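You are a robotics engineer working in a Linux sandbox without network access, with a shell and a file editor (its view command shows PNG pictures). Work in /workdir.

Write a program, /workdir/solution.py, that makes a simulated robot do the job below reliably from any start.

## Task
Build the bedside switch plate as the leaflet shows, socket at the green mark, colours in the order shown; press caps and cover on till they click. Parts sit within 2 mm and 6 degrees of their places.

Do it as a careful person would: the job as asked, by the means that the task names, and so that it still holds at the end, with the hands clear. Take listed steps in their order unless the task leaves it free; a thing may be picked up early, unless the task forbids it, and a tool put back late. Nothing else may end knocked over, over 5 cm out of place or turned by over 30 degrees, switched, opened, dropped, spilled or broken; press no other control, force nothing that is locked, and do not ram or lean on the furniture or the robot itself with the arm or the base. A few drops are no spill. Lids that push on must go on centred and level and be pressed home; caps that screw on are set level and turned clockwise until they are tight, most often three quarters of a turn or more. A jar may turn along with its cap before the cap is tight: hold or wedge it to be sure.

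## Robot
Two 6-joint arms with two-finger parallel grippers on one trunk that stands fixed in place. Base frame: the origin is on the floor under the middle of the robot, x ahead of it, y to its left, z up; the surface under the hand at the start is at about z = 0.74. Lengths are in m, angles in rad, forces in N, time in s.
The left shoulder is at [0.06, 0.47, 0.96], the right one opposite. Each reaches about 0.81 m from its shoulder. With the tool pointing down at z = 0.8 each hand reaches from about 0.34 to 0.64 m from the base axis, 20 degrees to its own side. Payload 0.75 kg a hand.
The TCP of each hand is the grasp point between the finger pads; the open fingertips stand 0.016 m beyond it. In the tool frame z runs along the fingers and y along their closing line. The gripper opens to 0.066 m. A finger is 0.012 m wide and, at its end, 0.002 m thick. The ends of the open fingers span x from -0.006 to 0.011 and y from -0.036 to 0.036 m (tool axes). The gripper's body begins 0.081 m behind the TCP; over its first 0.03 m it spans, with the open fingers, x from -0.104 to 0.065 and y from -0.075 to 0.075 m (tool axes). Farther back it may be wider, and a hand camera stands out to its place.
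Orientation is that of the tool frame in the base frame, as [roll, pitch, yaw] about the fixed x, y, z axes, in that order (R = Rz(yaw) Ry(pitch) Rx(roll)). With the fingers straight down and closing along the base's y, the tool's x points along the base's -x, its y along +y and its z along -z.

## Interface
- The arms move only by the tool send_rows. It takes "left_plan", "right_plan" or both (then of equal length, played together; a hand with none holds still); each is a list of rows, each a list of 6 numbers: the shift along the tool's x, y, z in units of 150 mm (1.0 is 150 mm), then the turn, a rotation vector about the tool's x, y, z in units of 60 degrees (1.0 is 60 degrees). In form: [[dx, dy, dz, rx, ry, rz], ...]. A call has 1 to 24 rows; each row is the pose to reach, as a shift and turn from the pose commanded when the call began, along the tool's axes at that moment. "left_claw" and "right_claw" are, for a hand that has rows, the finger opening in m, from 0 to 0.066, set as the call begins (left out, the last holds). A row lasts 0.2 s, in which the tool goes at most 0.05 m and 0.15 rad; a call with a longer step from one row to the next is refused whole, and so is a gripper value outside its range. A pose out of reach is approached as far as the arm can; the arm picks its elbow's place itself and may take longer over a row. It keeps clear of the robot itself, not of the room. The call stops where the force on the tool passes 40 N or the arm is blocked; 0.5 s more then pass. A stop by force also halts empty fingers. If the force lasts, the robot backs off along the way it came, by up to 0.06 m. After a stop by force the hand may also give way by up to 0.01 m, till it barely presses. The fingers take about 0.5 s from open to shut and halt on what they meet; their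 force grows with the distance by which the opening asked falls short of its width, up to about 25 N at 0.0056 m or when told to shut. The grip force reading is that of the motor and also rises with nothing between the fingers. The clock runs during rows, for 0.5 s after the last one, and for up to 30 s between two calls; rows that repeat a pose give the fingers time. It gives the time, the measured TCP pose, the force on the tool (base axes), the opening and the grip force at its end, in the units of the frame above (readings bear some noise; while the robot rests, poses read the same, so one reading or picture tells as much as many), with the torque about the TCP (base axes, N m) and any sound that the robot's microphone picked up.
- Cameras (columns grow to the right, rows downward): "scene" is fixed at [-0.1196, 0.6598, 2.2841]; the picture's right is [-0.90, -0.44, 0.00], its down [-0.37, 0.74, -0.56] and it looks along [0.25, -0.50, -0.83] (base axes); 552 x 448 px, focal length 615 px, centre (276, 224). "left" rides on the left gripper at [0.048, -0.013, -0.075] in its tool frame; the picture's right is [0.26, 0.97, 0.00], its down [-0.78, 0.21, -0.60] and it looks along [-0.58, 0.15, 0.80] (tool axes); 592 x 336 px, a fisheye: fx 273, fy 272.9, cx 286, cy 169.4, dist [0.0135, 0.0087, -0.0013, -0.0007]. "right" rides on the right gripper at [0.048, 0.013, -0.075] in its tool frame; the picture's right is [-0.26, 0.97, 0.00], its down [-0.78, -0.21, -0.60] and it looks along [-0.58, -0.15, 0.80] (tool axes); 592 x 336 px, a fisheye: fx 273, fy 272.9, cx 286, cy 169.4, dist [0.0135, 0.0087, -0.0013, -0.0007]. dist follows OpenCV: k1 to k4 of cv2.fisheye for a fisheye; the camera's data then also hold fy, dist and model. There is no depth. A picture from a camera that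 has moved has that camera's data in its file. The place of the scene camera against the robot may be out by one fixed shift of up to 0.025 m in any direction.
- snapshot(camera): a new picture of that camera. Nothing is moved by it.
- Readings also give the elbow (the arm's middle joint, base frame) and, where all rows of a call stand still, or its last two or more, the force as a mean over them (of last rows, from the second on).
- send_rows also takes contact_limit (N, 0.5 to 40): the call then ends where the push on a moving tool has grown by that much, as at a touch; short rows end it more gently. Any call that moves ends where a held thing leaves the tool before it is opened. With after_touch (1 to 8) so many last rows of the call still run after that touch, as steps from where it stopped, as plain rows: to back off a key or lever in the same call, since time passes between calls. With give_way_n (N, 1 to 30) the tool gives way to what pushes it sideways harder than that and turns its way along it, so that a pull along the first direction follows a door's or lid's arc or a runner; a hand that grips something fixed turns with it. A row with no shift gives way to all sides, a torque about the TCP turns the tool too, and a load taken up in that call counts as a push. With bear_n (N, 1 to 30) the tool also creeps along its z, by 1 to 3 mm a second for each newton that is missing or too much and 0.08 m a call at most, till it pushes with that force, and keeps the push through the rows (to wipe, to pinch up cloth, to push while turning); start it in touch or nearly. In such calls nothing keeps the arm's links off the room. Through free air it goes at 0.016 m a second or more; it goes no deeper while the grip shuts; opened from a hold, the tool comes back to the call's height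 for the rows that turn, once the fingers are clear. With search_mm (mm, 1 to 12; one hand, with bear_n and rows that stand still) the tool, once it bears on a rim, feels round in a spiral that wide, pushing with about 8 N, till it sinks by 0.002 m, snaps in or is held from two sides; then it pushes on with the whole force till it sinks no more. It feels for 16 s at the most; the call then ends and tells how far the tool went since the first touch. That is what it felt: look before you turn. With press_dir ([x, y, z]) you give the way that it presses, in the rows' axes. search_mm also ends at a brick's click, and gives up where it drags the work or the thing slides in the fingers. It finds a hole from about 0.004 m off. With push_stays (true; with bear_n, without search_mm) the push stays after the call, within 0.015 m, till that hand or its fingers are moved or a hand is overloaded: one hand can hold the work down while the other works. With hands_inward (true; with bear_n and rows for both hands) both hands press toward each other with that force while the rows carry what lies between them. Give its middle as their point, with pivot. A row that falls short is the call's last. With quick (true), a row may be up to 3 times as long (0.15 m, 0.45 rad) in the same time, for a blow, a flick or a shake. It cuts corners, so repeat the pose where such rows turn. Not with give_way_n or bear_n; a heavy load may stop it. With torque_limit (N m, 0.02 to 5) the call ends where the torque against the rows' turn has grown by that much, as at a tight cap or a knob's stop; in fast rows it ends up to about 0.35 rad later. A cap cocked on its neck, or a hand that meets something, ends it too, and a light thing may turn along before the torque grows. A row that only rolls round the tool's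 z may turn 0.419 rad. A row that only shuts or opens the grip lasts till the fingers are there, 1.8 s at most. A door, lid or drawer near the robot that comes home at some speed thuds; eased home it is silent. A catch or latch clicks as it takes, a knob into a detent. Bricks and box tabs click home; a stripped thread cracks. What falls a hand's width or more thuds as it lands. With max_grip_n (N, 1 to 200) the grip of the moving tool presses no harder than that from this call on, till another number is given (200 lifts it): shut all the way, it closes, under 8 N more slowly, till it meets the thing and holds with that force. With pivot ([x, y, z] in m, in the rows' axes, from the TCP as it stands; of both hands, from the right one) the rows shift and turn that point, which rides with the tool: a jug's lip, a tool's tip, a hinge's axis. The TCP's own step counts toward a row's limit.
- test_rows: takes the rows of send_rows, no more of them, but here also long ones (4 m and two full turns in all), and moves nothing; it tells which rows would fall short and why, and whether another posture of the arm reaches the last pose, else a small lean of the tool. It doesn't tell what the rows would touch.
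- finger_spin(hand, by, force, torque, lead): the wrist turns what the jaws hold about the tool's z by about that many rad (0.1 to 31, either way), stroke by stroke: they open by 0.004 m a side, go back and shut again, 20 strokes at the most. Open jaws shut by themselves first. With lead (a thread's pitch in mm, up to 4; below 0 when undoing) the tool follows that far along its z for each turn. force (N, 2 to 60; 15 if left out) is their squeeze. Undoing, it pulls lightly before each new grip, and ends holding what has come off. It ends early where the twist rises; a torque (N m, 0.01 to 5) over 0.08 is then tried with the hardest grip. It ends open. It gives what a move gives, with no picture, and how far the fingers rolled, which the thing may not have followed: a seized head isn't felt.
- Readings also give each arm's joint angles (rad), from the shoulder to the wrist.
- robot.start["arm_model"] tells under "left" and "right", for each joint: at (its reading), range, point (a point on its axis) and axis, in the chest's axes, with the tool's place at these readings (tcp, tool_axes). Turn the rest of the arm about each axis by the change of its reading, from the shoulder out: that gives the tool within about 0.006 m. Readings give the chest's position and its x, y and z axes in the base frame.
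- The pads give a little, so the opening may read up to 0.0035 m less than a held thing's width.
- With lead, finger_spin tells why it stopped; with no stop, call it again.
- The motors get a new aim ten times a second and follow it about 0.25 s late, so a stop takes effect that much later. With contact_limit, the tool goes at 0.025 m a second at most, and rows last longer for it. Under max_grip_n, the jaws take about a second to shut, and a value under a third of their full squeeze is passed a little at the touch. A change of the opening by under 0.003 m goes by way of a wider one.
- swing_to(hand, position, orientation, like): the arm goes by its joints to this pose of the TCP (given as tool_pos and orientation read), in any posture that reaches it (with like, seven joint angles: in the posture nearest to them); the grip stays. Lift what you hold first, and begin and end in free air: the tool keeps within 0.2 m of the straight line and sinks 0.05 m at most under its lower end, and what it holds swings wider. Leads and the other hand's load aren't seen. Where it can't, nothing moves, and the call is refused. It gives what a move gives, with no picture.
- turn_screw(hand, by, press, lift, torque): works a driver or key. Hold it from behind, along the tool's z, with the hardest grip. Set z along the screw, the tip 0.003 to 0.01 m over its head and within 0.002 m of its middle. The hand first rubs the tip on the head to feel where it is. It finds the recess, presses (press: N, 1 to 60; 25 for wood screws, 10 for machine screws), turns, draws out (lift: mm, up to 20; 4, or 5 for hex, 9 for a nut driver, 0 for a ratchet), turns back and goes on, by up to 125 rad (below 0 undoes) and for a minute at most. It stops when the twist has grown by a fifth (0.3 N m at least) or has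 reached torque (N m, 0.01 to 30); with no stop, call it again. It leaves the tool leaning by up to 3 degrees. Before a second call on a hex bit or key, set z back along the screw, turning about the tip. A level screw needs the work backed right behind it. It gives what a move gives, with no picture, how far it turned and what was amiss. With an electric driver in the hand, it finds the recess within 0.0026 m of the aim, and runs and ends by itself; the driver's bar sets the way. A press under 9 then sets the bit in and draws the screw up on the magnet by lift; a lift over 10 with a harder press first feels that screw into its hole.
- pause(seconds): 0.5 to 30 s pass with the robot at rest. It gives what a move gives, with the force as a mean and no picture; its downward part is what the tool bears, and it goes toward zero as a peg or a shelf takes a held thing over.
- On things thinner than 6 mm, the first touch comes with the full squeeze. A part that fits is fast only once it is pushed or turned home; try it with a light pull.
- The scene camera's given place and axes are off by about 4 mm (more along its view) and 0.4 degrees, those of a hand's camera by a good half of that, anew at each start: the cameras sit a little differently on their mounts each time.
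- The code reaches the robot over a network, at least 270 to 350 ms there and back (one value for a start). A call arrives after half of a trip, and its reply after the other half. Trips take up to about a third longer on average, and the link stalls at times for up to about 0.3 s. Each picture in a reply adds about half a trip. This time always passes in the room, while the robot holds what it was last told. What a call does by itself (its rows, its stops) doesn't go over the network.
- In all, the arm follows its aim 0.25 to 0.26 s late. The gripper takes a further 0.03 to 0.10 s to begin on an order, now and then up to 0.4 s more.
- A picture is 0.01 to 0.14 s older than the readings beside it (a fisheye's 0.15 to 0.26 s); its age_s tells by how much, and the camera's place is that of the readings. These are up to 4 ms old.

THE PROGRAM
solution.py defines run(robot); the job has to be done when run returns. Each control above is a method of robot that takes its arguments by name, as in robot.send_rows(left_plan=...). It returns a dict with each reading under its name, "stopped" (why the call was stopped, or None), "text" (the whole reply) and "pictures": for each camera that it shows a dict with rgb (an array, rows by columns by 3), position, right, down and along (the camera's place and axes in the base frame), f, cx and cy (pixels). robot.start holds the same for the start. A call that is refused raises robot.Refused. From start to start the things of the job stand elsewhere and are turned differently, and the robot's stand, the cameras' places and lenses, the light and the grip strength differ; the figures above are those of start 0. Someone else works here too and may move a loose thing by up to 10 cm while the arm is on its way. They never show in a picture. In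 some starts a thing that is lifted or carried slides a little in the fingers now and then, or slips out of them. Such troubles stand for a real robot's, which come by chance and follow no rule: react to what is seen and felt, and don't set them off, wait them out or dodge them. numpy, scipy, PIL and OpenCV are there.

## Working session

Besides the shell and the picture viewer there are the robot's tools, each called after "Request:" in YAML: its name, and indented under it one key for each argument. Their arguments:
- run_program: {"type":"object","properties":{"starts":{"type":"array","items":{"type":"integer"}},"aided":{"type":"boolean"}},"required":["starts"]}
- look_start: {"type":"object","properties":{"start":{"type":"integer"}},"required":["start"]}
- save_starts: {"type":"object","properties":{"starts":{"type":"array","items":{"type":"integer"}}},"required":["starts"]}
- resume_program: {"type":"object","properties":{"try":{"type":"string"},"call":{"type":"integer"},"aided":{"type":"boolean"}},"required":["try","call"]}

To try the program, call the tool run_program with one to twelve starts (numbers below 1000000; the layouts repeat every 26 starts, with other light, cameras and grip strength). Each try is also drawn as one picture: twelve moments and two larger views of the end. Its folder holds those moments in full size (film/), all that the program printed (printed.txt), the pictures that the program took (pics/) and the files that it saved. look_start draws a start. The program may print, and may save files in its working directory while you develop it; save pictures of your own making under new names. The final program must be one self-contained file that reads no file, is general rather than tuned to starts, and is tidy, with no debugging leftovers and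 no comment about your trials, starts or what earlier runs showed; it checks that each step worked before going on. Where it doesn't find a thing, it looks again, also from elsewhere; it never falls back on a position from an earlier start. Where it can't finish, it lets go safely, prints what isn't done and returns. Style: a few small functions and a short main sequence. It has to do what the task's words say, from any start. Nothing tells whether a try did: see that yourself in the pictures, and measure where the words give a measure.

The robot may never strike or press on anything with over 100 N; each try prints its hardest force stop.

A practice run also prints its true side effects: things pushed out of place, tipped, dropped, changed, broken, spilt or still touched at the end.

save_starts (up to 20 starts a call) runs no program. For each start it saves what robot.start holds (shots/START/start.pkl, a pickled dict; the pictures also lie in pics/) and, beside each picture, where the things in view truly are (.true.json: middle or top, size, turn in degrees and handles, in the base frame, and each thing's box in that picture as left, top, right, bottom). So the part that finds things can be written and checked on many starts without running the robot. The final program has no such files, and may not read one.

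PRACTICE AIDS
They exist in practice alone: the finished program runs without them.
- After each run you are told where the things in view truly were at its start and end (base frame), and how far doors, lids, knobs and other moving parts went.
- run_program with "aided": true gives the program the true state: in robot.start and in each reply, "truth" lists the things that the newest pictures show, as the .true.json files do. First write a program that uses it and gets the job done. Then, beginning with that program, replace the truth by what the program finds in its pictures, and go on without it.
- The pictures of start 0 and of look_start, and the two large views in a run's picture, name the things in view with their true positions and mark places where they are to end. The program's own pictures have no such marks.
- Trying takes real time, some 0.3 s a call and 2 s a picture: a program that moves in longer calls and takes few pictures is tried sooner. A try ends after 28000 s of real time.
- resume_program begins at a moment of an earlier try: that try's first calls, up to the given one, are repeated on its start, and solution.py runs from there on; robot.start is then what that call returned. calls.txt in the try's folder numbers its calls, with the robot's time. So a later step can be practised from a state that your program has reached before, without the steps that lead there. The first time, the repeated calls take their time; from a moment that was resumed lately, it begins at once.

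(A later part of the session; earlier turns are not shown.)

Request:
run_program:
  starts: [314,315,316,317,318,319,320,321,322,323,324,325]
  aided: false

```text
start 314: the program ran to its end; ended at 1168 s after 550 calls; force stops 0; side effects: none; picture: runs/047_start314/film.png
truly, at the start (base frame, m): grid frame middle [0.308, -0.065, 0.754], turned -87.0 degrees; wide socket module middle [0.509, 0.1, 0.757], turned -92.0 degrees; pilot lamp module middle [0.492, 0.039, 0.757], turned -51.0 degrees; switch module middle [0.423, -0.026, 0.757], turned -79.0 degrees; switch module middle [0.41, 0.059, 0.757], turned -83.0 degrees; switch module middle [0.41, 0.146, 0.757], turned -106.0 degrees; switch module middle [0.347, 0.146, 0.757], turned -81.0 degrees; switch module middle [0.614, 0.165, 0.757], turned -84.0 degrees; socket face middle [0.596, -0.476, 0.746], turned -110.0 degrees; orange lens middle [0.451, -0.45, 0.746], turned -65.0 degrees; red rocker middle [0.528, -0.497, 0.746], turned -85.0 degrees; black rocker middle [0.521, -0.384, 0.746], turned -104.0 degrees; white rocker middle [0.401, -0.532, 0.746], turned -118.0 degrees; blue rocker middle [0.517, -0.587, 0.746], turned -98.0 degrees; black rocker middle [0.407, -0.366, 0.746], turned -95.0 degrees; cover plate middle [0.309, -0.342, 0.757], turned -93.0 degrees
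truly, at the end (base frame, m): grid frame middle [0.485, -0.19, 0.794], turned -90.0 degrees; wide socket module middle [0.485, -0.123, 0.79], turned -89.0 degrees; pilot lamp module middle [0.486, -0.267, 0.79], turned -90.0 degrees; switch module middle [0.486, -0.222, 0.79], turned -90.0 degrees; switch module middle [0.486, -0.178, 0.79], turned -90.0 degrees; switch module middle [0.486, -0.2, 0.79], turned -90.0 degrees; switch module middle [0.486, -0.245, 0.79], turned -90.0 degrees; switch module middle [0.486, -0.156, 0.79], turned -89.0 degrees; socket face middle [0.485, -0.123, 0.805], turned -90.0 degrees; orange lens middle [0.486, -0.267, 0.805], turned -90.0 degrees; red rocker middle [0.486, -0.156, 0.805], turned -91.0 degrees; black rocker middle [0.486, -0.178, 0.805], turned -90.0 degrees; white rocker middle [0.486, -0.2, 0.805], turned -90.0 degrees; blue rocker middle [0.486, -0.222, 0.805], turned -90.0 degrees; black rocker middle [0.486, -0.245, 0.805], turned -90.0 degrees; cover plate middle [0.485, -0.19, 0.802], turned -89.0 degrees
truly, parts that move: blue dispenser pump head slides from 0 (shut) to 11 (open) mm: -0 at the start, -0 to -0 on the way, -0 at the end

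start 315: the program ran to its end; ended at 1243 s after 562 calls; force stops 0; side effects: none; picture: runs/047_start315/film.png
truly, at the start (base frame, m): grid frame middle [0.348, -0.03, 0.754], turned -83.0 degrees; wide socket module middle [0.647, 0.037, 0.757], turned -100.0 degrees; pilot lamp module middle [0.566, 0.025, 0.757], turned -66.0 degrees; switch module middle [0.473, 0.023, 0.757], turned -97.0 degrees; switch module middle [0.575, 0.09, 0.757], turned -104.0 degrees; switch module middle [0.491, 0.117, 0.757], turned -64.0 degrees; switch module middle [0.419, 0.164, 0.757], turned -90.0 degrees; switch module middle [0.541, 0.182, 0.757], turned -88.0 degrees; socket face middle [0.551, -0.466, 0.746], turned -67.0 degrees; orange lens middle [0.449, -0.444, 0.746], turned -81.0 degrees; red rocker middle [0.417, -0.543, 0.746], turned -86.0 degrees; black rocker middle [0.563, -0.372, 0.746], turned -86.0 degrees; white rocker middle [0.333, -0.483, 0.746], turned -83.0 degrees; blue rocker middle [0.516, -0.572, 0.746], turned -110.0 degrees; black rocker middle [0.449, -0.403, 0.746], turned -90.0 degrees; cover plate middle [0.34, -0.329, 0.757], turned -93.0 degrees
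truly, at the end (base frame, m): grid frame middle [0.535, -0.19, 0.794], turned -90.0 degrees; pilot lamp module middle [0.536, -0.268, 0.79], turned -90.0 degrees; switch module middle [0.536, -0.224, 0.79], turned -90.0 degrees; switch module middle [0.536, -0.201, 0.79], turned -90.0 degrees; switch module middle [0.536, -0.246, 0.79], turned -90.0 degrees; switch module middle [0.536, -0.179, 0.79], turned -90.0 degrees; socket face middle [0.536, -0.124, 0.805], turned -90.0 degrees; orange lens middle [0.536, -0.268, 0.805], turned -90.0 degrees; red rocker middle [0.536, -0.157, 0.805], turned -91.0 degrees; black rocker middle [0.536, -0.179, 0.805], turned -90.0 degrees; white rocker middle [0.536, -0.201, 0.805], turned -90.0 degrees; blue rocker middle [0.536, -0.224, 0.805], turned -90.0 degrees; black rocker middle [0.536, -0.246, 0.805], turned -90.0 degrees; cover plate middle [0.535, -0.19, 0.802], turned -90.0 degrees; blue dispenser pump head middle [0.455, 0.32, 0.896], slid to -0.0 (shut 0.0, open 0.011); blue dispenser pump middle [0.455, 0.325, 0.811], turned -90.0 degrees
truly, parts that move: blue dispenser pump head slides from 0 (shut) to 11 (open) mm: -0 at the start, -0 to -0 on the way, -0 at the end

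start 316: the program ran to its end; ended at 1085 s after 522 calls; force stops 0; side effects: none; picture: runs/047_start316/film.png
truly, at the start (base frame, m): grid frame middle [0.286, -0.027, 0.754], turned -92.0 degrees; wide socket module middle [0.518, 0.069, 0.757], turned -88.0 degrees; pilot lamp module middle [0.511, -0.002, 0.757], turned -89.0 degrees; switch module middle [0.432, 0.012, 0.757], turned -70.0 degrees; switch module middle [0.387, 0.068, 0.757], turned -96.0 degrees; switch module middle [0.45, 0.107, 0.757], turned -95.0 degrees; switch module middle [0.385, 0.165, 0.757], turned -54.0 degrees; switch module middle [0.625, 0.033, 0.757], turned -64.0 degrees; socket face middle [0.528, -0.485, 0.746], turned -90.0 degrees; orange lens middle [0.435, -0.437, 0.746], turned -63.0 degrees; red rocker middle [0.432, -0.489, 0.746], turned -90.0 degrees; black rocker middle [0.495, -0.376, 0.746], turned -111.0 degrees; white rocker middle [0.3, -0.489, 0.746], turned -88.0 degrees; blue rocker middle [0.446, -0.552, 0.746], turned -104.0 degrees; black rocker middle [0.433, -0.354, 0.746], turned -94.0 degrees; cover plate middle [0.318, -0.312, 0.757], turned -97.0 degrees
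truly, at the end (base frame, m): grid frame middle [0.486, -0.19, 0.794], turned -90.0 degrees; wide socket module middle [0.486, -0.123, 0.79], turned -89.0 degrees; pilot lamp module middle [0.486, -0.267, 0.79], turned -90.0 degrees; switch module middle [0.486, -0.2, 0.79], turned -90.0 degrees; switch module middle [0.486, -0.245, 0.79], turned -90.0 degrees; switch module middle [0.486, -0.222, 0.79], turned -90.0 degrees; switch module middle [0.486, -0.178, 0.79], turned -90.0 degrees; switch module middle [0.486, -0.156, 0.79], turned -90.0 degrees; socket face middle [0.486, -0.123, 0.805], turned -89.0 degrees; orange lens middle [0.486, -0.267, 0.805], turned -90.0 degrees; red rocker middle [0.486, -0.156, 0.805], turned -90.0 degrees; black rocker middle [0.486, -0.178, 0.805], turned -90.0 degrees; white rocker middle [0.486, -0.2, 0.805], turned -90.0 degrees; blue rocker middle [0.486, -0.222, 0.805], turned -90.0 degrees; black rocker middle [0.486, -0.245, 0.805], turned -90.0 degrees; cover plate middle [0.485, -0.19, 0.802], turned -90.0 degrees

start 317: the program ran to its end; ended at 1122 s after 550 calls; force stops 0; side effects: none; picture: runs/047_start317/film.png
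truly, at the start (base frame, m): grid frame middle [0.321, -0.048, 0.754], turned -86.0 degrees; wide socket module middle [0.506, 0.094, 0.757], turned -86.0 degrees; pilot lamp module middle [0.514, -0.004, 0.757], turned -83.0 degrees; switch module middle [0.437, 0.019, 0.757], turned -100.0 degrees; switch module middle [0.435, 0.066, 0.757], turned -97.0 degrees; switch module middle [0.412, 0.143, 0.757], turned -112.0 degrees; switch module middle [0.341, 0.169, 0.757], turned -77.0 degrees; switch module middle [0.501, 0.199, 0.757], turned -77.0 degrees; socket face middle [0.603, -0.42, 0.746], turned -67.0 degrees; orange lens middle [0.417, -0.439, 0.746], turned -96.0 degrees; red rocker middle [0.434, -0.511, 0.746], turned -82.0 degrees; black rocker middle [0.491, -0.435, 0.746], turned -115.0 degrees; white rocker middle [0.311, -0.497, 0.746], turned -84.0 degrees; blue rocker middle [0.639, -0.543, 0.746], turned -82.0 degrees; black rocker middle [0.452, -0.384, 0.746], turned -96.0 degrees; cover plate middle [0.314, -0.324, 0.757], turned -85.0 degrees
truly, at the end (base frame, m): grid frame middle [0.485, -0.19, 0.794], turned -90.0 degrees; wide socket module middle [0.486, -0.124, 0.79], turned -90.0 degrees; pilot lamp module middle [0.486, -0.267, 0.79], turned -90.0 degrees; switch module middle [0.486, -0.222, 0.79], turned -90.0 degrees; switch module middle [0.486, -0.245, 0.79], turned -90.0 degrees; switch module middle [0.486, -0.178, 0.79], turned -90.0 degrees; switch module middle [0.486, -0.2, 0.79], turned -90.0 degrees; socket face middle [0.486, -0.124, 0.805], turned -90.0 degrees; orange lens middle [0.486, -0.267, 0.805], turned -90.0 degrees; red rocker middle [0.486, -0.157, 0.805], turned -90.0 degrees; black rocker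 middle [0.486, -0.245, 0.805], turned -90.0 degrees; white rocker middle [0.486, -0.2, 0.805], turned -90.0 degrees; blue rocker middle [0.486, -0.222, 0.805], turned -90.0 degrees; black rocker middle [0.486, -0.178, 0.805], turned -90.0 degrees; cover plate middle [0.485, -0.19, 0.802], turned -90.0 degrees; blue dispenser pump head middle [0.405, 0.32, 0.896], slid to -0.0 (shut 0.0, open 0.011)
truly, parts that move: blue dispenser pump head slides from 0 (shut) to 11 (open) mm: -0 at the start, -0 to -0 on the way, -0 at the end

start 318: the program ran to its end; ended at 1060 s after 521 calls; force stops 0; side effects: none; picture: runs/047_start318/film.png
truly, at the start (base frame, m): grid frame middle [0.306, -0.027, 0.754], turned -96.0 degrees; wide socket module middle [0.575, 0.078, 0.757], turned -75.0 degrees; pilot lamp module middle [0.515, -0.003, 0.757], turned -84.0 degrees; switch module middle [0.432, 0.023, 0.757], turned -102.0 degrees; switch module middle [0.411, 0.082, 0.757], turned -124.0 degrees; switch module middle [0.502, 0.097, 0.757], turned -74.0 degrees; switch module middle [0.393, 0.168, 0.757], turned -76.0 degrees; switch module middle [0.471, 0.175, 0.757], turned -117.0 degrees; socket face middle [0.499, -0.485, 0.746], turned -88.0 degrees; orange lens middle [0.457, -0.435, 0.746], turned -95.0 degrees; red rocker middle [0.428, -0.56, 0.746], turned -104.0 degrees; black rocker middle [0.5, -0.393, 0.746], turned -90.0 degrees; white rocker middle [0.396, -0.495, 0.746], turned -85.0 degrees; blue rocker middle [0.638, -0.476, 0.746], turned -107.0 degrees; black rocker middle [0.425, -0.39, 0.746], turned -94.0 degrees; cover plate middle [0.323, -0.345, 0.757], turned -91.0 degrees
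truly, at the end (base frame, m): grid frame middle [0.485, -0.19, 0.794], turned -90.0 degrees; wide socket module middle [0.486, -0.123, 0.79], turned -91.0 degrees; pilot lamp module middle [0.485, -0.267, 0.79], turned -90.0 degrees; switch module middle [0.485, -0.245, 0.79], turned -90.0 degrees; switch module middle [0.485, -0.2, 0.79], turned -90.0 degrees; switch module middle [0.485, -0.178, 0.79], turned -90.0 degrees; switch module middle [0.486, -0.156, 0.79], turned -90.0 degrees; socket face middle [0.486, -0.123, 0.805], turned -90.0 degrees; orange lens middle [0.485, -0.267, 0.805], turned -90.0 degrees; red rocker middle [0.486, -0.156, 0.805], turned -90.0 degrees; black rocker middle [0.485, -0.178, 0.805], turned -90.0 degrees; white rocker middle [0.485, -0.2, 0.805], turned -90.0 degrees; blue rocker middle [0.485, -0.223, 0.805], turned -91.0 degrees; black rocker middle [0.485, -0.245, 0.805], turned -90.0 degrees; cover plate middle [0.485, -0.19, 0.802], turned -91.0 degrees; blue dispenser pump head middle [0.405, 0.32, 0.896], slid to -0.0 (shut 0.0, open 0.011)
truly, parts that move: blue dispenser pump head slides from 0 (shut) to 11 (open) mm: -0 at the start, -0 to -0 on the way, -0 at the end

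start 319: the program ran to its end; ended at 1049 s after 505 calls; force stops 0; side effects: none; picture: runs/047_start319/film.png
truly, at the start (base frame, m): grid frame middle [0.288, -0.025, 0.754], turned -90.0 degrees; wide socket module middle [0.575, 0.059, 0.757], turned -102.0 degrees; pilot lamp module middle [0.514, -0.018, 0.757], turned -76.0 degrees; switch module middle [0.395, 0.007, 0.757], turned -117.0 degrees; switch module middle [0.474, 0.07, 0.757], turned -124.0 degrees; switch module middle [0.449, 0.154, 0.757], turned -92.0 degrees; switch module middle [0.368, 0.137, 0.757], turned -108.0 degrees; switch module middle [0.611, 0.125, 0.757], turned -103.0 degrees; socket face middle [0.521, -0.452, 0.746], turned -104.0 degrees; orange lens middle [0.45, -0.449, 0.746], turned -116.0 degrees; red rocker middle [0.447, -0.535, 0.746], turned -109.0 degrees; black rocker middle [0.564, -0.381, 0.746], turned -79.0 degrees; white rocker middle [0.35, -0.509, 0.746], turned -114.0 degrees; blue rocker middle [0.609, -0.497, 0.746], turned -121.0 degrees; black rocker middle [0.446, -0.384, 0.746], turned -77.0 degrees; cover plate middle [0.302, -0.346, 0.757], turned -93.0 degrees
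truly, at the end (base frame, m): grid frame middle [0.486, -0.19, 0.794], turned -90.0 degrees; wide socket module middle [0.486, -0.123, 0.79], turned -90.0 degrees; pilot lamp module middle [0.486, -0.268, 0.79], turned -90.0 degrees; switch module middle [0.486, -0.201, 0.79], turned -90.0 degrees; switch module middle [0.486, -0.179, 0.79], turned -90.0 degrees; switch module middle [0.486, -0.246, 0.79], turned -90.0 degrees; switch module middle [0.486, -0.223, 0.79], turned -90.0 degrees; switch module middle [0.486, -0.156, 0.79], turned -90.0 degrees; socket face middle [0.486, -0.123, 0.805], turned -90.0 degrees; orange lens middle [0.486, -0.268, 0.805], turned -90.0 degrees; red rocker middle [0.486, -0.156, 0.805], turned -90.0 degrees; black rocker middle [0.486, -0.179, 0.805], turned -90.0 degrees; white rocker middle [0.486, -0.201, 0.805], turned -90.0 degrees; blue rocker middle [0.486, -0.223, 0.805], turned -90.0 degrees; black rocker middle [0.486, -0.246, 0.805], turned -90.0 degrees; cover plate middle [0.485, -0.19, 0.802], turned -90.0 degrees
truly, parts that move: blue dispenser pump head slides from 0 (shut) to 11 (open) mm: -0 at the start, -0 to -0 on the way, -0 at the end

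start 320: the program ran to its end; ended at 1203 s after 566 calls; force stops 0; side effects: none; picture: runs/047_start320/film.png
truly, at the start (base frame, m): grid frame middle [0.282, -0.054, 0.754], turned -91.0 degrees; wide socket module middle [0.496, 0.081, 0.757], turned -93.0 degrees; pilot lamp module middle [0.519, 0.001, 0.757], turned -87.0 degrees; switch module middle [0.44, -0.014, 0.757], turned -114.0 degrees; switch module middle [0.431, 0.057, 0.757], turned -101.0 degrees; switch module middle [0.433, 0.114, 0.757], turned -96.0 degrees; switch module middle [0.352, 0.138, 0.757], turned -62.0 degrees; switch module middle [0.611, 0.118, 0.757], turned -71.0 degrees; socket face middle [0.611, -0.435, 0.746], turned -75.0 degrees; orange lens middle [0.525, -0.498, 0.746], turned -82.0 degrees; red rocker middle [0.386, -0.547, 0.746], turned -103.0 degrees; black rocker middle [0.51, -0.438, 0.746], turned -64.0 degrees; white rocker middle [0.44, -0.482, 0.746], turned -108.0 degrees; blue rocker middle [0.569, -0.56, 0.746], turned -121.0 degrees; black rocker middle [0.503, -0.369, 0.746], turned -74.0 degrees; cover plate middle [0.319, -0.314, 0.757], turned -94.0 degrees
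truly, at the end (base frame, m): grid frame middle [0.486, -0.19, 0.794], turned -90.0 degrees; wide socket module middle [0.486, -0.123, 0.79], turned -90.0 degrees; pilot lamp module middle [0.486, -0.267, 0.79], turned -90.0 degrees; switch module middle [0.486, -0.245, 0.79], turned -90.0 degrees; switch module middle [0.486, -0.2, 0.79], turned -90.0 degrees; switch module middle [0.486, -0.156, 0.79], turned -90.0 degrees; switch module middle [0.486, -0.222, 0.79], turned -90.0 degrees; switch module middle [0.486, -0.178, 0.79], turned -90.0 degrees; socket face middle [0.486, -0.123, 0.805], turned -90.0 degrees; orange lens middle [0.486, -0.267, 0.805], turned -90.0 degrees; red rocker middle [0.486, -0.156, 0.805], turned -90.0 degrees; black rocker middle [0.486, -0.245, 0.805], turned -90.0 degrees; white rocker middle [0.486, -0.2, 0.805], turned -90.0 degrees; blue rocker middle [0.486, -0.222, 0.805], turned -90.0 degrees; black rocker middle [0.486, -0.178, 0.805], turned -90.0 degrees; cover plate middle [0.485, -0.19, 0.802], turned -90.0 degrees
truly, parts that move: blue dispenser pump head slides from 0 (shut) to 11 (open) mm: -0 at the start, -0 to -0 on the way, -0 at the end; black dispenser pump head slides from 0 (shut) to 11 (open) mm: -0 at the start, -0 to -0 on the way, -0 at the end

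start 321: the program ran to its end; ended at 1062 s after 510 calls; force stops 0; side effects: none; picture: runs/047_start321/film.png
truly, at the start (base frame, m): grid frame middle [0.302, -0.027, 0.754], turned -83.0 degrees; wide socket module middle [0.627, -0.011, 0.757], turned -116.0 degrees; pilot lamp module middle [0.547, -0.009, 0.757], turned -83.0 degrees; switch module middle [0.424, -0.003, 0.757], turned -85.0 degrees; switch module middle [0.424, 0.076, 0.757], turned -66.0 degrees; switch module middle [0.432, 0.168, 0.757], turned -121.0 degrees; switch module middle [0.311, 0.147, 0.757], turned -74.0 degrees; switch module middle [0.63, 0.14, 0.757], turned -102.0 degrees; socket face middle [0.515, -0.473, 0.746], turned -67.0 degrees; orange lens middle [0.405, -0.465, 0.746], turned -79.0 degrees; red rocker middle [0.449, -0.562, 0.746], turned -76.0 degrees; black rocker middle [0.542, -0.409, 0.746], turned -95.0 degrees; white rocker middle [0.27, -0.496, 0.746], turned -92.0 degrees; blue rocker middle [0.382, -0.529, 0.746], turned -120.0 degrees; black rocker middle [0.437, -0.361, 0.746], turned -103.0 degrees; cover plate middle [0.308, -0.321, 0.757], turned -88.0 degrees
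truly, at the end (base frame, m): switch module middle [0.486, -0.245, 0.79], turned -91.0 degrees; socket face middle [0.486, -0.123, 0.805], turned -90.0 degrees; orange lens middle [0.486, -0.267, 0.805], turned -90.0 degrees; red rocker middle [0.486, -0.156, 0.805], turned -90.0 degrees; black rocker middle [0.486, -0.178, 0.805], turned -90.0 degrees; white rocker middle [0.486, -0.201, 0.805], turned -90.0 degrees; blue rocker middle [0.486, -0.223, 0.805], turned -90.0 degrees; black rocker middle [0.486, -0.245, 0.805], turned -90.0 degrees; cover plate middle [0.485, -0.19, 0.802], turned -90.0 degrees; blue dispenser pump head middle [0.405, 0.32, 0.896], slid to -0.0 (shut 0.0, open 0.011); blue dispenser pump middle [0.405, 0.325, 0.811], turned -90.0 degrees; frame rest middle [0.308, -0.321, 0.746], turned -88.0 degrees; black dispenser pump head middle [0.475, 0.32, 0.896], slid to -0.0 (shut 0.0, open 0.011); brass thumb nut middle [0.295, 0.39, 0.747], turned 90.0 degrees; black dispenser pump middle [0.475, 0.325, 0.811], turned -90.0 degrees; pump rack middle [0.475, 0.325, 0.798], turned -90.0 degrees
truly, parts that move: blue dispenser pump head slides from 0 (shut) to 11 (open) mm: -0 at the start, -0 to -0 on the way, -0 at the end; black dispenser pump head slides from 0 (shut) to 11 (open) mm: -0 at the start, -0 to -0 on the way, -0 at the end

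start 322: the program ran to its end; ended at 1093 s after 526 calls; force stops 0; side effects: none; picture: runs/047_start322/film.png
truly, at the start (base frame, m): grid frame middle [0.306, -0.079, 0.754], turned -80.0 degrees; wide socket module middle [0.524, 0.079, 0.757], turned -96.0 degrees; pilot lamp module middle [0.456, 0.057, 0.757], turned -101.0 degrees; switch module middle [0.443, 0.008, 0.757], turned -78.0 degrees; switch module middle [0.37, 0.075, 0.757], turned -111.0 degrees; switch module middle [0.303, 0.071, 0.757], turned -94.0 degrees; switch module middle [0.419, 0.193, 0.757], turned -92.0 degrees; switch module middle [0.61, 0.043, 0.757], turned -120.0 degrees; socket face middle [0.5, -0.458, 0.746], turned -98.0 degrees; orange lens middle [0.427, -0.433, 0.746], turned -83.0 degrees; red rocker middle [0.413, -0.496, 0.746], turned -119.0 degrees; black rocker middle [0.504, -0.368, 0.746], turned -98.0 degrees; white rocker middle [0.323, -0.505, 0.746], turned -90.0 degrees; blue rocker middle [0.597, -0.567, 0.746], turned -84.0 degrees; black rocker middle [0.406, -0.39, 0.746], turned -89.0 degrees; cover plate middle [0.302, -0.339, 0.757], turned -87.0 degrees
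truly, at the end (base frame, m): grid frame middle [0.486, -0.189, 0.794], turned -90.0 degrees; pilot lamp module middle [0.486, -0.267, 0.79], turned -90.0 degrees; socket face middle [0.486, -0.123, 0.805], turned -90.0 degrees; orange lens middle [0.486, -0.267, 0.805], turned -90.0 degrees; red rocker middle [0.486, -0.156, 0.805], turned -90.0 degrees; black rocker middle [0.486, -0.245, 0.805], turned -89.0 degrees; white rocker middle [0.486, -0.2, 0.805], turned -91.0 degrees; blue rocker middle [0.486, -0.222, 0.805], turned -90.0 degrees; black rocker middle [0.486, -0.178, 0.805], turned -90.0 degrees; cover plate middle [0.485, -0.19, 0.802], turned -90.0 degrees; blue dispenser pump head middle [0.405, 0.32, 0.896], slid to -0.0 (shut 0.0, open 0.011); blue dispenser pump middle [0.405, 0.325, 0.811], turned -90.0 degrees; brass thumb nut middle [0.295, 0.32, 0.747], turned 90.0 degrees; frame rest middle [0.302, -0.339, 0.746], turned -87.0 degrees; brass thumb nut middle [0.295, 0.39, 0.747], turned 90.0 degrees; black dispenser pump head middle [0.475, 0.32, 0.896], slid to -0.0 (shut 0.0, open 0.011)
truly, parts that move: blue dispenser pump head slides from 0 (shut) to 11 (open) mm: -0 at the start, -0 to -0 on the way, -0 at the end; black dispenser pump head slides from 0 (shut) to 11 (open) mm: -0 at the start, -0 to -0 on the way, -0 at the end

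start 323: the program ran to its end; ended at 1168 s after 538 calls; force stops 0; side effects: none; picture: runs/047_start323/film.png
truly, at the start (base frame, m): grid frame middle [0.313, -0.082, 0.754], turned -81.0 degrees; wide socket module middle [0.579, 0.041, 0.757], turned -84.0 degrees; pilot lamp module middle [0.501, -0.018, 0.757], turned -83.0 degrees; switch module middle [0.43, -0.005, 0.757], turned -88.0 degrees; switch module middle [0.485, 0.065, 0.757], turned -75.0 degrees; switch module middle [0.444, 0.156, 0.757], turned -72.0 degrees; switch module middle [0.366, 0.14, 0.757], turned -114.0 degrees; switch module middle [0.641, 0.119, 0.757], turned -57.0 degrees; socket face middle [0.58, -0.495, 0.746], turned -110.0 degrees; orange lens middle [0.486, -0.449, 0.746], turned -53.0 degrees; red rocker middle [0.402, -0.532, 0.746], turned -86.0 degrees; black rocker middle [0.529, -0.388, 0.746], turned -61.0 degrees; white rocker middle [0.262, -0.512, 0.746], turned -86.0 degrees; blue rocker middle [0.492, -0.537, 0.746], turned -103.0 degrees; black rocker middle [0.417, -0.398, 0.746], turned -122.0 degrees; cover plate middle [0.322, -0.353, 0.757], turned -90.0 degrees
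truly, at the end (base frame, m): grid frame middle [0.485, -0.19, 0.794], turned -90.0 degrees; wide socket module middle [0.486, -0.123, 0.79], turned -90.0 degrees; pilot lamp module middle [0.486, -0.267, 0.79], turned -90.0 degrees; switch module middle [0.486, -0.178, 0.79], turned -90.0 degrees; switch module middle [0.486, -0.245, 0.79], turned -90.0 degrees; switch module middle [0.486, -0.222, 0.79], turned -90.0 degrees; switch module middle [0.486, -0.2, 0.79], turned -90.0 degrees; socket face middle [0.486, -0.123, 0.805], turned -90.0 degrees; orange lens middle [0.486, -0.267, 0.805], turned -90.0 degrees; red rocker middle [0.486, -0.156, 0.805], turned -90.0 degrees; black rocker middle [0.486, -0.245, 0.805], turned -90.0 degrees; white rocker middle [0.486, -0.2, 0.805], turned -90.0 degrees; blue rocker middle [0.486, -0.222, 0.805], turned -90.0 degrees; black rocker middle [0.486, -0.178, 0.805], turned -90.0 degrees; cover plate middle [0.485, -0.19, 0.802], turned -90.0 degrees; blue dispenser pump head middle [0.405, 0.32, 0.896], slid to -0.0 (shut 0.0, open 0.011)
truly, parts that move: blue dispenser pump head slides from 0 (shut) to 11 (open) mm: -0 at the start, -0 to -0 on the way, -0 at the end

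start 324: the program ran to its end; ended at 1121 s after 546 calls; force stops 0; side effects: none; picture: runs/047_start324/film.png
truly, at the start (base frame, m): grid frame middle [0.357, -0.061, 0.754], turned -78.0 degrees; wide socket module middle [0.552, 0.085, 0.757], turned -76.0 degrees; pilot lamp module middle [0.573, -0.004, 0.757], turned -105.0 degrees; switch module middle [0.474, 0.016, 0.757], turned -99.0 degrees; switch module middle [0.475, 0.077, 0.757], turned -106.0 degrees; switch module middle [0.49, 0.176, 0.757], turned -107.0 degrees; switch module middle [0.317, 0.135, 0.757], turned -62.0 degrees; switch module middle [0.556, 0.164, 0.757], turned -109.0 degrees; socket face middle [0.658, -0.367, 0.746], turned -102.0 degrees; orange lens middle [0.524, -0.464, 0.746], turned -87.0 degrees; red rocker middle [0.434, -0.54, 0.746], turned -98.0 degrees; black rocker middle [0.549, -0.423, 0.746], turned -87.0 degrees; white rocker middle [0.313, -0.494, 0.746], turned -57.0 degrees; blue rocker middle [0.621, -0.469, 0.746], turned -107.0 degrees; black rocker middle [0.477, -0.392, 0.746], turned -112.0 degrees; cover plate middle [0.368, -0.322, 0.757], turned -92.0 degrees
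truly, at the end (base frame, m): grid frame middle [0.536, -0.189, 0.794], turned -90.0 degrees; pilot lamp module middle [0.536, -0.267, 0.79], turned -90.0 degrees; switch module middle [0.536, -0.245, 0.79], turned -90.0 degrees; socket face middle [0.536, -0.122, 0.805], turned -90.0 degrees; orange lens middle [0.536, -0.267, 0.805], turned -90.0 degrees; red rocker middle [0.536, -0.156, 0.805], turned -91.0 degrees; black rocker middle [0.536, -0.178, 0.805], turned -90.0 degrees; white rocker middle [0.536, -0.2, 0.805], turned -90.0 degrees; blue rocker middle [0.536, -0.222, 0.805], turned -90.0 degrees; black rocker middle [0.536, -0.245, 0.805], turned -90.0 degrees; cover plate middle [0.535, -0.19, 0.802], turned -90.0 degrees; blue dispenser pump head middle [0.455, 0.32, 0.896], slid to -0.0 (shut 0.0, open 0.011); blue dispenser pump middle [0.455, 0.325, 0.811], turned -90.0 degrees; brass thumb nut middle [0.345, 0.32, 0.747], turned 90.0 degrees; frame rest middle [0.368, -0.322, 0.746], turned -92.0 degrees; black dispenser pump head middle [0.525, 0.32, 0.896], slid to -0.0 (shut 0.0, open 0.011)
truly, parts that move: blue dispenser pump head slides from 0 (shut) to 11 (open) mm: -0 at the start, -0 to -0 on the way, -0 at the end; black dispenser pump head slides from 0 (shut) to 11 (open) mm: -0 at the start, -0 to -0 on the way, -0 at the end

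start 325: the program ran to its end; ended at 1391 s after 615 calls; force stops 0; side effects: none; picture: runs/047_start325/film.png
truly, at the start (base frame, m): grid frame middle [0.289, -0.032, 0.754], turned -93.0 degrees; wide socket module middle [0.536, 0.097, 0.757], turned -106.0 degrees; pilot lamp module middle [0.53, 0.011, 0.757], turned -80.0 degrees; switch module middle [0.445, -0.004, 0.757], turned -112.0 degrees; switch module middle [0.431, 0.059, 0.757], turned -103.0 degrees; switch module middle [0.387, 0.171, 0.757], turned -68.0 degrees; switch module middle [0.319, 0.139, 0.757], turned -101.0 degrees; switch module middle [0.461, 0.208, 0.757], turned -76.0 degrees; socket face middle [0.505, -0.469, 0.746], turned -92.0 degrees; orange lens middle [0.411, -0.456, 0.746], turned -73.0 degrees; red rocker middle [0.439, -0.539, 0.746], turned -100.0 degrees; white rocker middle [0.318, -0.5, 0.746], turned -63.0 degrees; blue rocker middle [0.461, -0.582, 0.746], turned -98.0 degrees; black rocker middle [0.416, -0.393, 0.746], turned -88.0 degrees; cover plate middle [0.306, -0.323, 0.757], turned -89.0 degrees; frame rest middle [0.289, -0.032, 0.746], turned -93.0 degrees
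truly, at the end (base frame, m): grid frame middle [0.486, -0.19, 0.794], turned -90.0 degrees; wide socket module middle [0.486, -0.123, 0.79], turned -90.0 degrees; pilot lamp module middle [0.486, -0.267, 0.79], turned -90.0 degrees; switch module middle [0.486, -0.2, 0.79], turned -90.0 degrees; switch module middle [0.486, -0.222, 0.79], turned -90.0 degrees; switch module middle [0.486, -0.178, 0.79], turned -90.0 degrees; switch module middle [0.486, -0.245, 0.79], turned -90.0 degrees; switch module middle [0.486, -0.156, 0.79], turned -90.0 degrees; socket face middle [0.486, -0.123, 0.805], turned -90.0 degrees; orange lens middle [0.486, -0.267, 0.805], turned -90.0 degrees; red rocker middle [0.486, -0.156, 0.805], turned -90.0 degrees; black rocker middle [0.486, -0.245, 0.805], turned -90.0 degrees; white rocker middle [0.486, -0.2, 0.805], turned -90.0 degrees; blue rocker middle [0.486, -0.222, 0.805], turned -90.0 degrees; black rocker middle [0.486, -0.178, 0.805], turned -89.0 degrees; cover plate middle [0.485, -0.19, 0.802], turned -90.0 degrees
truly, parts that move: blue dispenser pump head slides from 0 (shut) to 11 (open) mm: -0 at the start, -0 to -0 on the way, -0 at the end; green dispenser pump head slides from 0 (shut) to 11 (open) mm: -0 at the start, -0 to -0 on the way, -0 at the end
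```

```bash
cd /workdir; for d in runs/047_*; do echo $d printed=$(wc -c < $d/printed.txt) swings=$(grep -c swing_to $d/calls.txt) snap=$(grep -c -i snap\  $d/calls.txt); done; sed -n 200,203p runs/047_start325/calls.txt | cut -c1-200; grep -n swing_to runs/047_*/calls.txt | awk -F: '$2>3' | cut -c1-90; python3 - <<'E'
from PIL import Image
import glob
print(Image.open('runs/047_start325/film.png').size)
E
```

```text
runs/047_start314 printed=0 swings=2 snap=0
runs/047_start315 printed=0 swings=4 snap=0
runs/047_start316 printed=0 swings=3 snap=0
runs/047_start317 printed=0 swings=3 snap=0
runs/047_start318 printed=0 swings=2 snap=0
runs/047_start319 printed=0 swings=2 snap=0
runs/047_start320 printed=0 swings=3 snap=0
runs/047_start321 printed=0 swings=6 snap=0
runs/047_start322 printed=0 swings=3 snap=0
runs/047_start323 printed=0 swings=2 snap=0
runs/047_start324 printed=0 swings=2 snap=0
runs/047_start325 printed=0 swings=7 snap=0
200 603.2 s send_rows
201 603.5 s snapshot
202 607.8 s send_rows
203 608.2 s snapshot
runs/047_start315/calls.txt:119:119 386.4 s swing_to
runs/047_start315/calls.txt:436:436 1009.6 s swing_to
runs/047_start316/calls.txt:87:87 233.6 s swing_to
runs/047_start317/calls.txt:124:124 311.0 s swing_to
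runs/047_start320/calls.txt:151:151 369.8 s swing_to
runs/047_start321/calls.txt:4:4 4.6 s swing_to
runs/047_start321/calls.txt:5:5 5.6 s swing_to
runs/047_start321/calls.txt:7:7 10.7 s swing_to
runs/047_start321/calls.txt:8:8 11.7 s swing_to
runs/047_start322/calls.txt:199:199 457.8 s swing_to
runs/047_start325/calls.txt:71:71 207.8 s swing_to
runs/047_start325/calls.txt:82:82 253.2 s swing_to
runs/047_start325/calls.txt:93:93 299.3 s swing_to
runs/047_start325/calls.txt:117:117 366.9 s swing_to
runs/047_start325/calls.txt:140:140 430.5 s swing_to
(1280, 1000)
```

View /workdir/runs/047_start325/film.png

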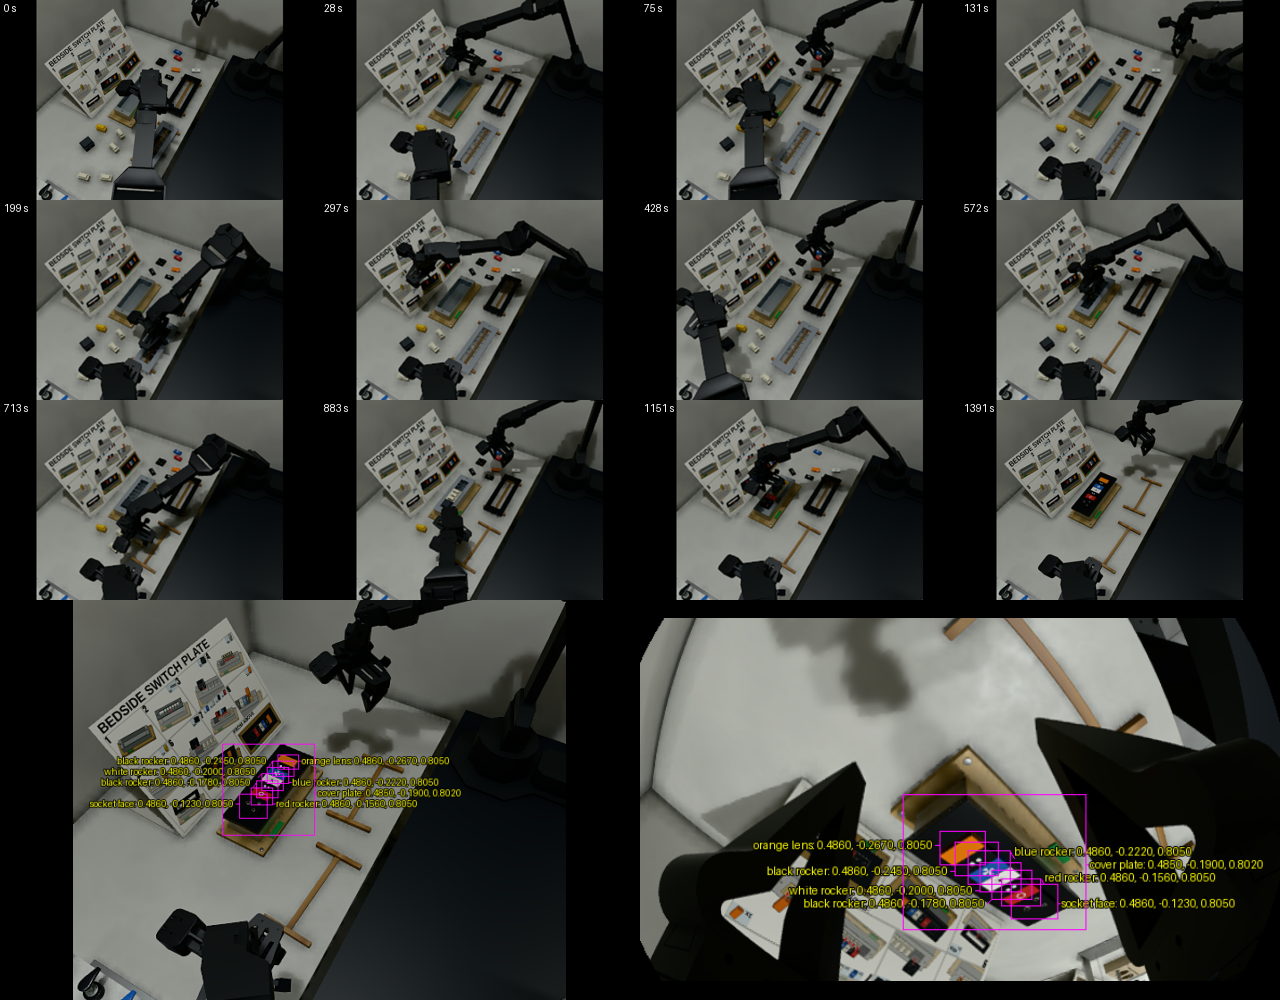

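```bash
cd /workdir; cat tmp/pm.py; sed -n 56,150p runs/047_start325/calls.txt | awk '{printf "%s:%s ", $1, substr($4,1,4)}'; echo; sed -n 1,14p runs/047_start321/calls.txt | tr '\n' ';'; python3 tmp/pm.py 047_start325 60 95 0.5
```

```text
import sys,glob,cv2,numpy as np
r=sys.argv[1]; a,b=int(sys.argv[2]),int(sys.argv[3]); sc=float(sys.argv[4]); st=int(sys.argv[5]) if len(sys.argv)>5 else 1
calls=[int(l.split()[0]) for l in open(f'runs/{r}/calls.txt') if 'snapshot' in l]
fs=sorted((f for f in glob.glob(f'runs/{r}/pics/*.png') if '/000_' not in f),key=lambda f:int(f.split('/')[-1].split('_')[0]))
ims=[]
for c,f in zip(calls,fs):
    if a<=c<=b:
        im=cv2.resize(cv2.imread(f),(int(592*sc),int(336*sc)),interpolation=cv2.INTER_AREA); im=(255*(im/255.)**.6).astype(np.uint8); cv2.putText(im,str(c),(3,15),0,.5,(0,255,255),1); ims.append(im)
ims=ims[::st]
n=int(1500//ims[0].shape[1])
while len(ims)%n: ims.append(ims[0]*0)
cv2.imwrite('tmp/a.png',np.vstack([np.hstack(ims[i:i+n]) for i in range(0,len(ims),n)]))
56:send 57:snap 58:send 59:snap 60:send 61:snap 62:send 63:snap 64:send 65:send 66:send 67:snap 68:send 69:send 70:send 71:swin 72:send 73:snap 74:send 75:snap 76:send 77:snap 78:send 79:snap 80:send 81:send 82:swin 83:send 84:snap 85:send 86:snap 87:send 88:snap 89:send 90:snap 91:send 92:send 93:swin 94:send 95:send 96:snap 97:send 98:snap 99:send 100:snap 101:send 102:snap 103:send 104:snap 105:send 106:snap 107:send 108:snap 109:send 110:snap 111:send 112:snap 113:send 114:snap 115:send 116:send 117:swin 118:send 119:snap 120:send 121:snap 122:send 123:snap 124:send 125:snap 126:send 127:snap 128:send 129:snap 130:send 131:snap 132:send 133:snap 134:send 135:snap 136:send 137:snap 138:send 139:send 140:swin 141:send 142:send 143:snap 144:send 145:snap 146:send 147:snap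 148:send 149:snap 150:send 
1 1.1 s swing_to;2 2.1 s swing_to;3 3.2 s send_rows;4 4.6 s swing_to;5 5.6 s swing_to;6 9.3 s send_rows;7 10.7 s swing_to;8 11.7 s swing_to;9 14.8 s send_rows;10 17.6 s send_rows;11 17.9 s snapshot;12 25.5 s send_rows;13 25.8 s snapshot;14 28.5 s send_rows;
```

View /workdir/tmp/a.png

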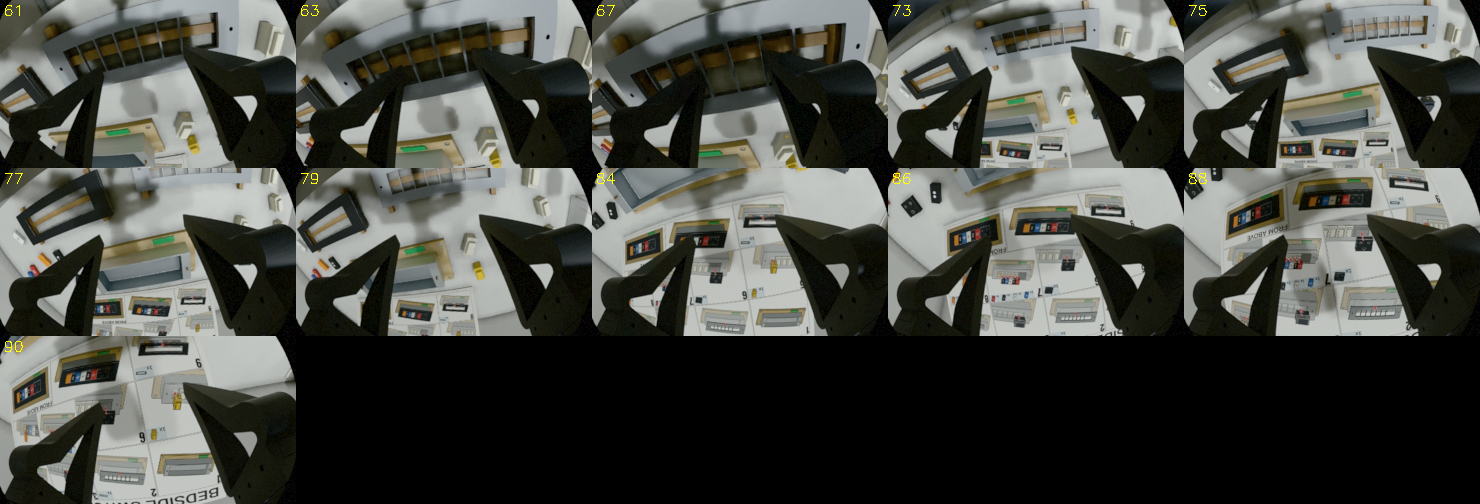

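```bash
cd /workdir; cat dev/p5_find.py
```

```text
# ---------------------------------------------------------------- finding things

def likeness(view, part, frame, blockers=()):
    """How much the hue, shade and symbol at a pose are the part's, from 0 to 1."""
    inside = view.colours(apply(frame, part.shape.core(0.8)), blockers)
    if part.shape is FRAME or len(inside) < 20:
        return 1
    least_glare = np.argsort(inside.min(1))[len(inside) // 6:len(inside) // 3]
    body = inside[least_glare].mean(0)
    shade = body.max()
    hue = np.abs(body / shade - part.tint).max() * min(1, shade / 0.4)
    faults = [hue / 0.42, (shade - 0.17) / 0.27] if part.dark else [hue / 0.29, (0.3 - shade) / 0.19]
    if part.symbol:
        spots = view.colours(apply(frame, np.array([(x * MM, y * MM, part.shape.height) for x, y in part.symbol])))
        faults += list(1 - np.abs(np.log(spots.sum(1) / body.sum())) / 0.8)
    return np.exp(-np.sum(np.clip(faults, 0, None) ** 4))


def gleam(view, shape, frame, blockers):
    """How bright the brighter spots of a thing at this pose are, beside the table."""
    shades = view.colours(apply(frame, shape.core(0.9)), blockers).max(1)
    return np.percentile(shades, 90) if len(shades) else 1


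def judge(views, part, frame):
    """How much better the part matches at a place than beside it in the nearest views, and its pose."""
    points = apply(frame, part.shape.points)
    views = [view for view in views if view.shows(points).mean() > (0.5 if part.plate else 0.75)]
    views, scores = sorted(views, key=lambda view: norm(gap(view.camera, frame)[:3]))[:4], []
    narrow, wide = doubt((1.3, 1.3, 0.7), (0.3, 0.3, 1)), part.doubt(frame, 2.5, 4)
    for view in views[:2] * part.may_lean:
        frame, _ = max((view.fit(part.shape, frame @ pose(turn=(roll, 0, 0)), 2 * wide) for roll in (-0.3, 0, 0.3)),
                       key=lambda fit: fit[1])
    for view in views:
        fitted, match = view.fit(part.shape, frame, narrow if scores else wide, starts=30)
        frame = frame if scores else fitted
        scores.append(match * likeness(view, part, fitted))
        if scores[0] < 0.1:
            break
    score = sum(scores) / max(1.5, len(scores) + 0.2)
    if score < 0.38:
        return 0, frame
    clutter = [view.fit(part.shape, shift(22 * np.cos(way), 22 * np.sin(way)) @ frame, narrow, starts=10)[1]
               for view in views[:2] for way in yaw_of(frame) + QUARTERS]
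    return score - 0.7 * np.mean(clutter) - 0.05 * (not upright(frame)), frame


def sightings(views, part):
    """Where the views show a thing like the part: scores and poses."""
    guesses = []
    for view, rest in product(views, part.rests()):
        for guess in view.candidates(part.shape, rest, 4 if part.plate else 20):
            if not any(norm(gap(guess, other) * (1, 1, 1, 0, 0, 0.015)) < 0.004 for other in guesses):
                guesses.append(guess)
    return [found for found in (judge(views, part, guess) for guess in guesses) if found[0] > 0.19]


def clearance(points, things):
    """How far the points keep from the things, each taken as a block down to the table."""
    least = np.full(points.shape[:-1], np.inf)
    for shape, frame in things:
        local = apply(inv(frame), points)
        beside = (np.abs(local[..., :2]) - shape.half).max(-1)
        least = np.minimum(least, np.maximum(beside, local[..., 2] - shape.height))
    return least.min(-1)


def box_in(view):
    """The pose that fits the back box with its green mark best, and how well."""
    best = None, 0
    for seen in view.candidates(BOX, np.eye(4), 4):
        for wide in (14, 5):
            fits = [view.fit(BOX, seen @ shift(x, y), doubt(0.7 * wide, 3), starts=150)
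                    for x in (-wide, 0, wide) for y in (-wide, 0, wide)]
            seen, match = max(fits, key=lambda fit: fit[1] * (fit[0][2, 2] > np.cos(9 * DEG)))
        marks = view.colours(apply(seen, np.linspace(*GREEN_MARK.T, 9) * MM))
        if match > best[1] and any(green > 1.05 * max(red, blue) for red, green, blue in marks):
            best = seen, match
    return best


def find_box(arm, stations):
    """Where the arm sees the back box, and the view."""
    for station in stations:
        arm.move(station, step=0.04, opening=66)
        view = arm.look()
        seen, match = box_in(view)
        if match > 0.65:
            return seen, view
    raise Trouble(f"the {arm.side} hand does not see the back box")


def find_sheet(views, box):
    """The leaflet that leans somewhere behind the box, as a list of obstacles."""
    best, most = [], 0.4
    for x in range(-160, 161, 16):
        guesses = [box @ shift(x, y) @ spin(yaw) @ pose(turn=(62 * DEG, 0, 0))
                   for y in range(90, 180, 17) for yaw in (-0.15, -0.05, 0.05, 0.15)]
        frame, _ = max((views[0].fit(SHEET, guess, doubt((7, 7, 0.5), (0.2, 0.4, 2.5)), [(BOX, box)])
                        for guess in guesses), key=lambda fit: fit[1])
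        match = np.mean([view.fit(SHEET, frame, doubt((4, 4, 1), (0.2, 0.5, 1)), [(BOX, box)])[1] for view in views])
        if match > most:
            best, most = [(SHEET_WITH_MARGIN, frame)], match
    return best
```

```bash
cd /workdir; cat > tmp/pm2.py <<'E'
import sys,glob,cv2,numpy as np
rows=[]
for a in sys.argv[2:]:
    s,c0=a.split(':');c0=int(c0);r=f'{sys.argv[1]}_start{s}'
    calls=[int(l.split()[0]) for l in open(f'runs/{r}/calls.txt') if 'snapshot' in l]
    fs=sorted((f for f in glob.glob(f'runs/{r}/pics/*.png') if '/000_' not in f),key=lambda f:int(f.split('/')[-1].split('_')[0]))
    i=sum(c<c0 for c in calls);ims=[]
    for c,f in list(zip(calls,fs))[i-2:i+2]:
        im=cv2.resize(cv2.imread(f),(385,218),interpolation=cv2.INTER_AREA); im=(255*(im/255.)**.6).astype(np.uint8); cv2.putText(im,f'{s}:{c}',(3,15),0,.5,(0,255,255),1); ims.append(im)
    rows.append(np.hstack(ims))
    print(s,' '.join(l.split()[0]+':'+l.split()[3][:4] for l in open(f'runs/{r}/calls.txt') if c0-10<=int(l.split()[0])<=c0+16))
cv2.imwrite('tmp/a.png',np.vstack(rows))
E
python3 tmp/pm2.py 047 315:119 315:436 316:87 317:124 320:151 322:199
```

```text
315 109:send 110:send 111:send 112:send 113:send 114:snap 115:send 116:snap 117:send 118:send 119:swin 120:send 121:snap 122:send 123:snap 124:send 125:send 126:send 127:snap 128:send 129:snap 130:send 131:send 132:send 133:send 134:send 135:send
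315 426:send 427:send 428:send 429:send 430:send 431:snap 432:send 433:snap 434:send 435:send 436:swin 437:send 438:snap 439:send 440:snap 441:send 442:snap 443:send 444:snap 445:send 446:snap 447:send 448:snap 449:send 450:send 451:send 452:snap
316 77:send 78:send 79:send 80:send 81:snap 82:send 83:send 84:snap 85:send 86:send 87:swin 88:send 89:send 90:snap 91:send 92:snap 93:send 94:send 95:snap 96:send 97:snap 98:send 99:send 100:send 101:snap 102:send 103:snap
317 114:send 115:send 116:send 117:send 118:send 119:send 120:send 121:snap 122:send 123:send 124:swin 125:send 126:snap 127:send 128:snap 129:send 130:snap 131:send 132:snap 133:send 134:snap 135:send 136:snap 137:send 138:snap 139:send 140:snap
320 141:snap 142:send 143:send 144:send 145:send 146:send 147:send 148:snap 149:send 150:send 151:swin 152:send 153:snap 154:send 155:snap 156:send 157:snap 158:send 159:snap 160:send 161:snap 162:send 163:snap 164:send 165:send 166:send 167:snap
322 189:send 190:send 191:send 192:send 193:send 194:send 195:send 196:snap 197:send 198:send 199:swin 200:send 201:snap 202:send 203:snap 204:send 205:send 206:send 207:snap 208:send 209:snap 210:send 211:send 212:send 213:snap 214:send 215:snap
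```

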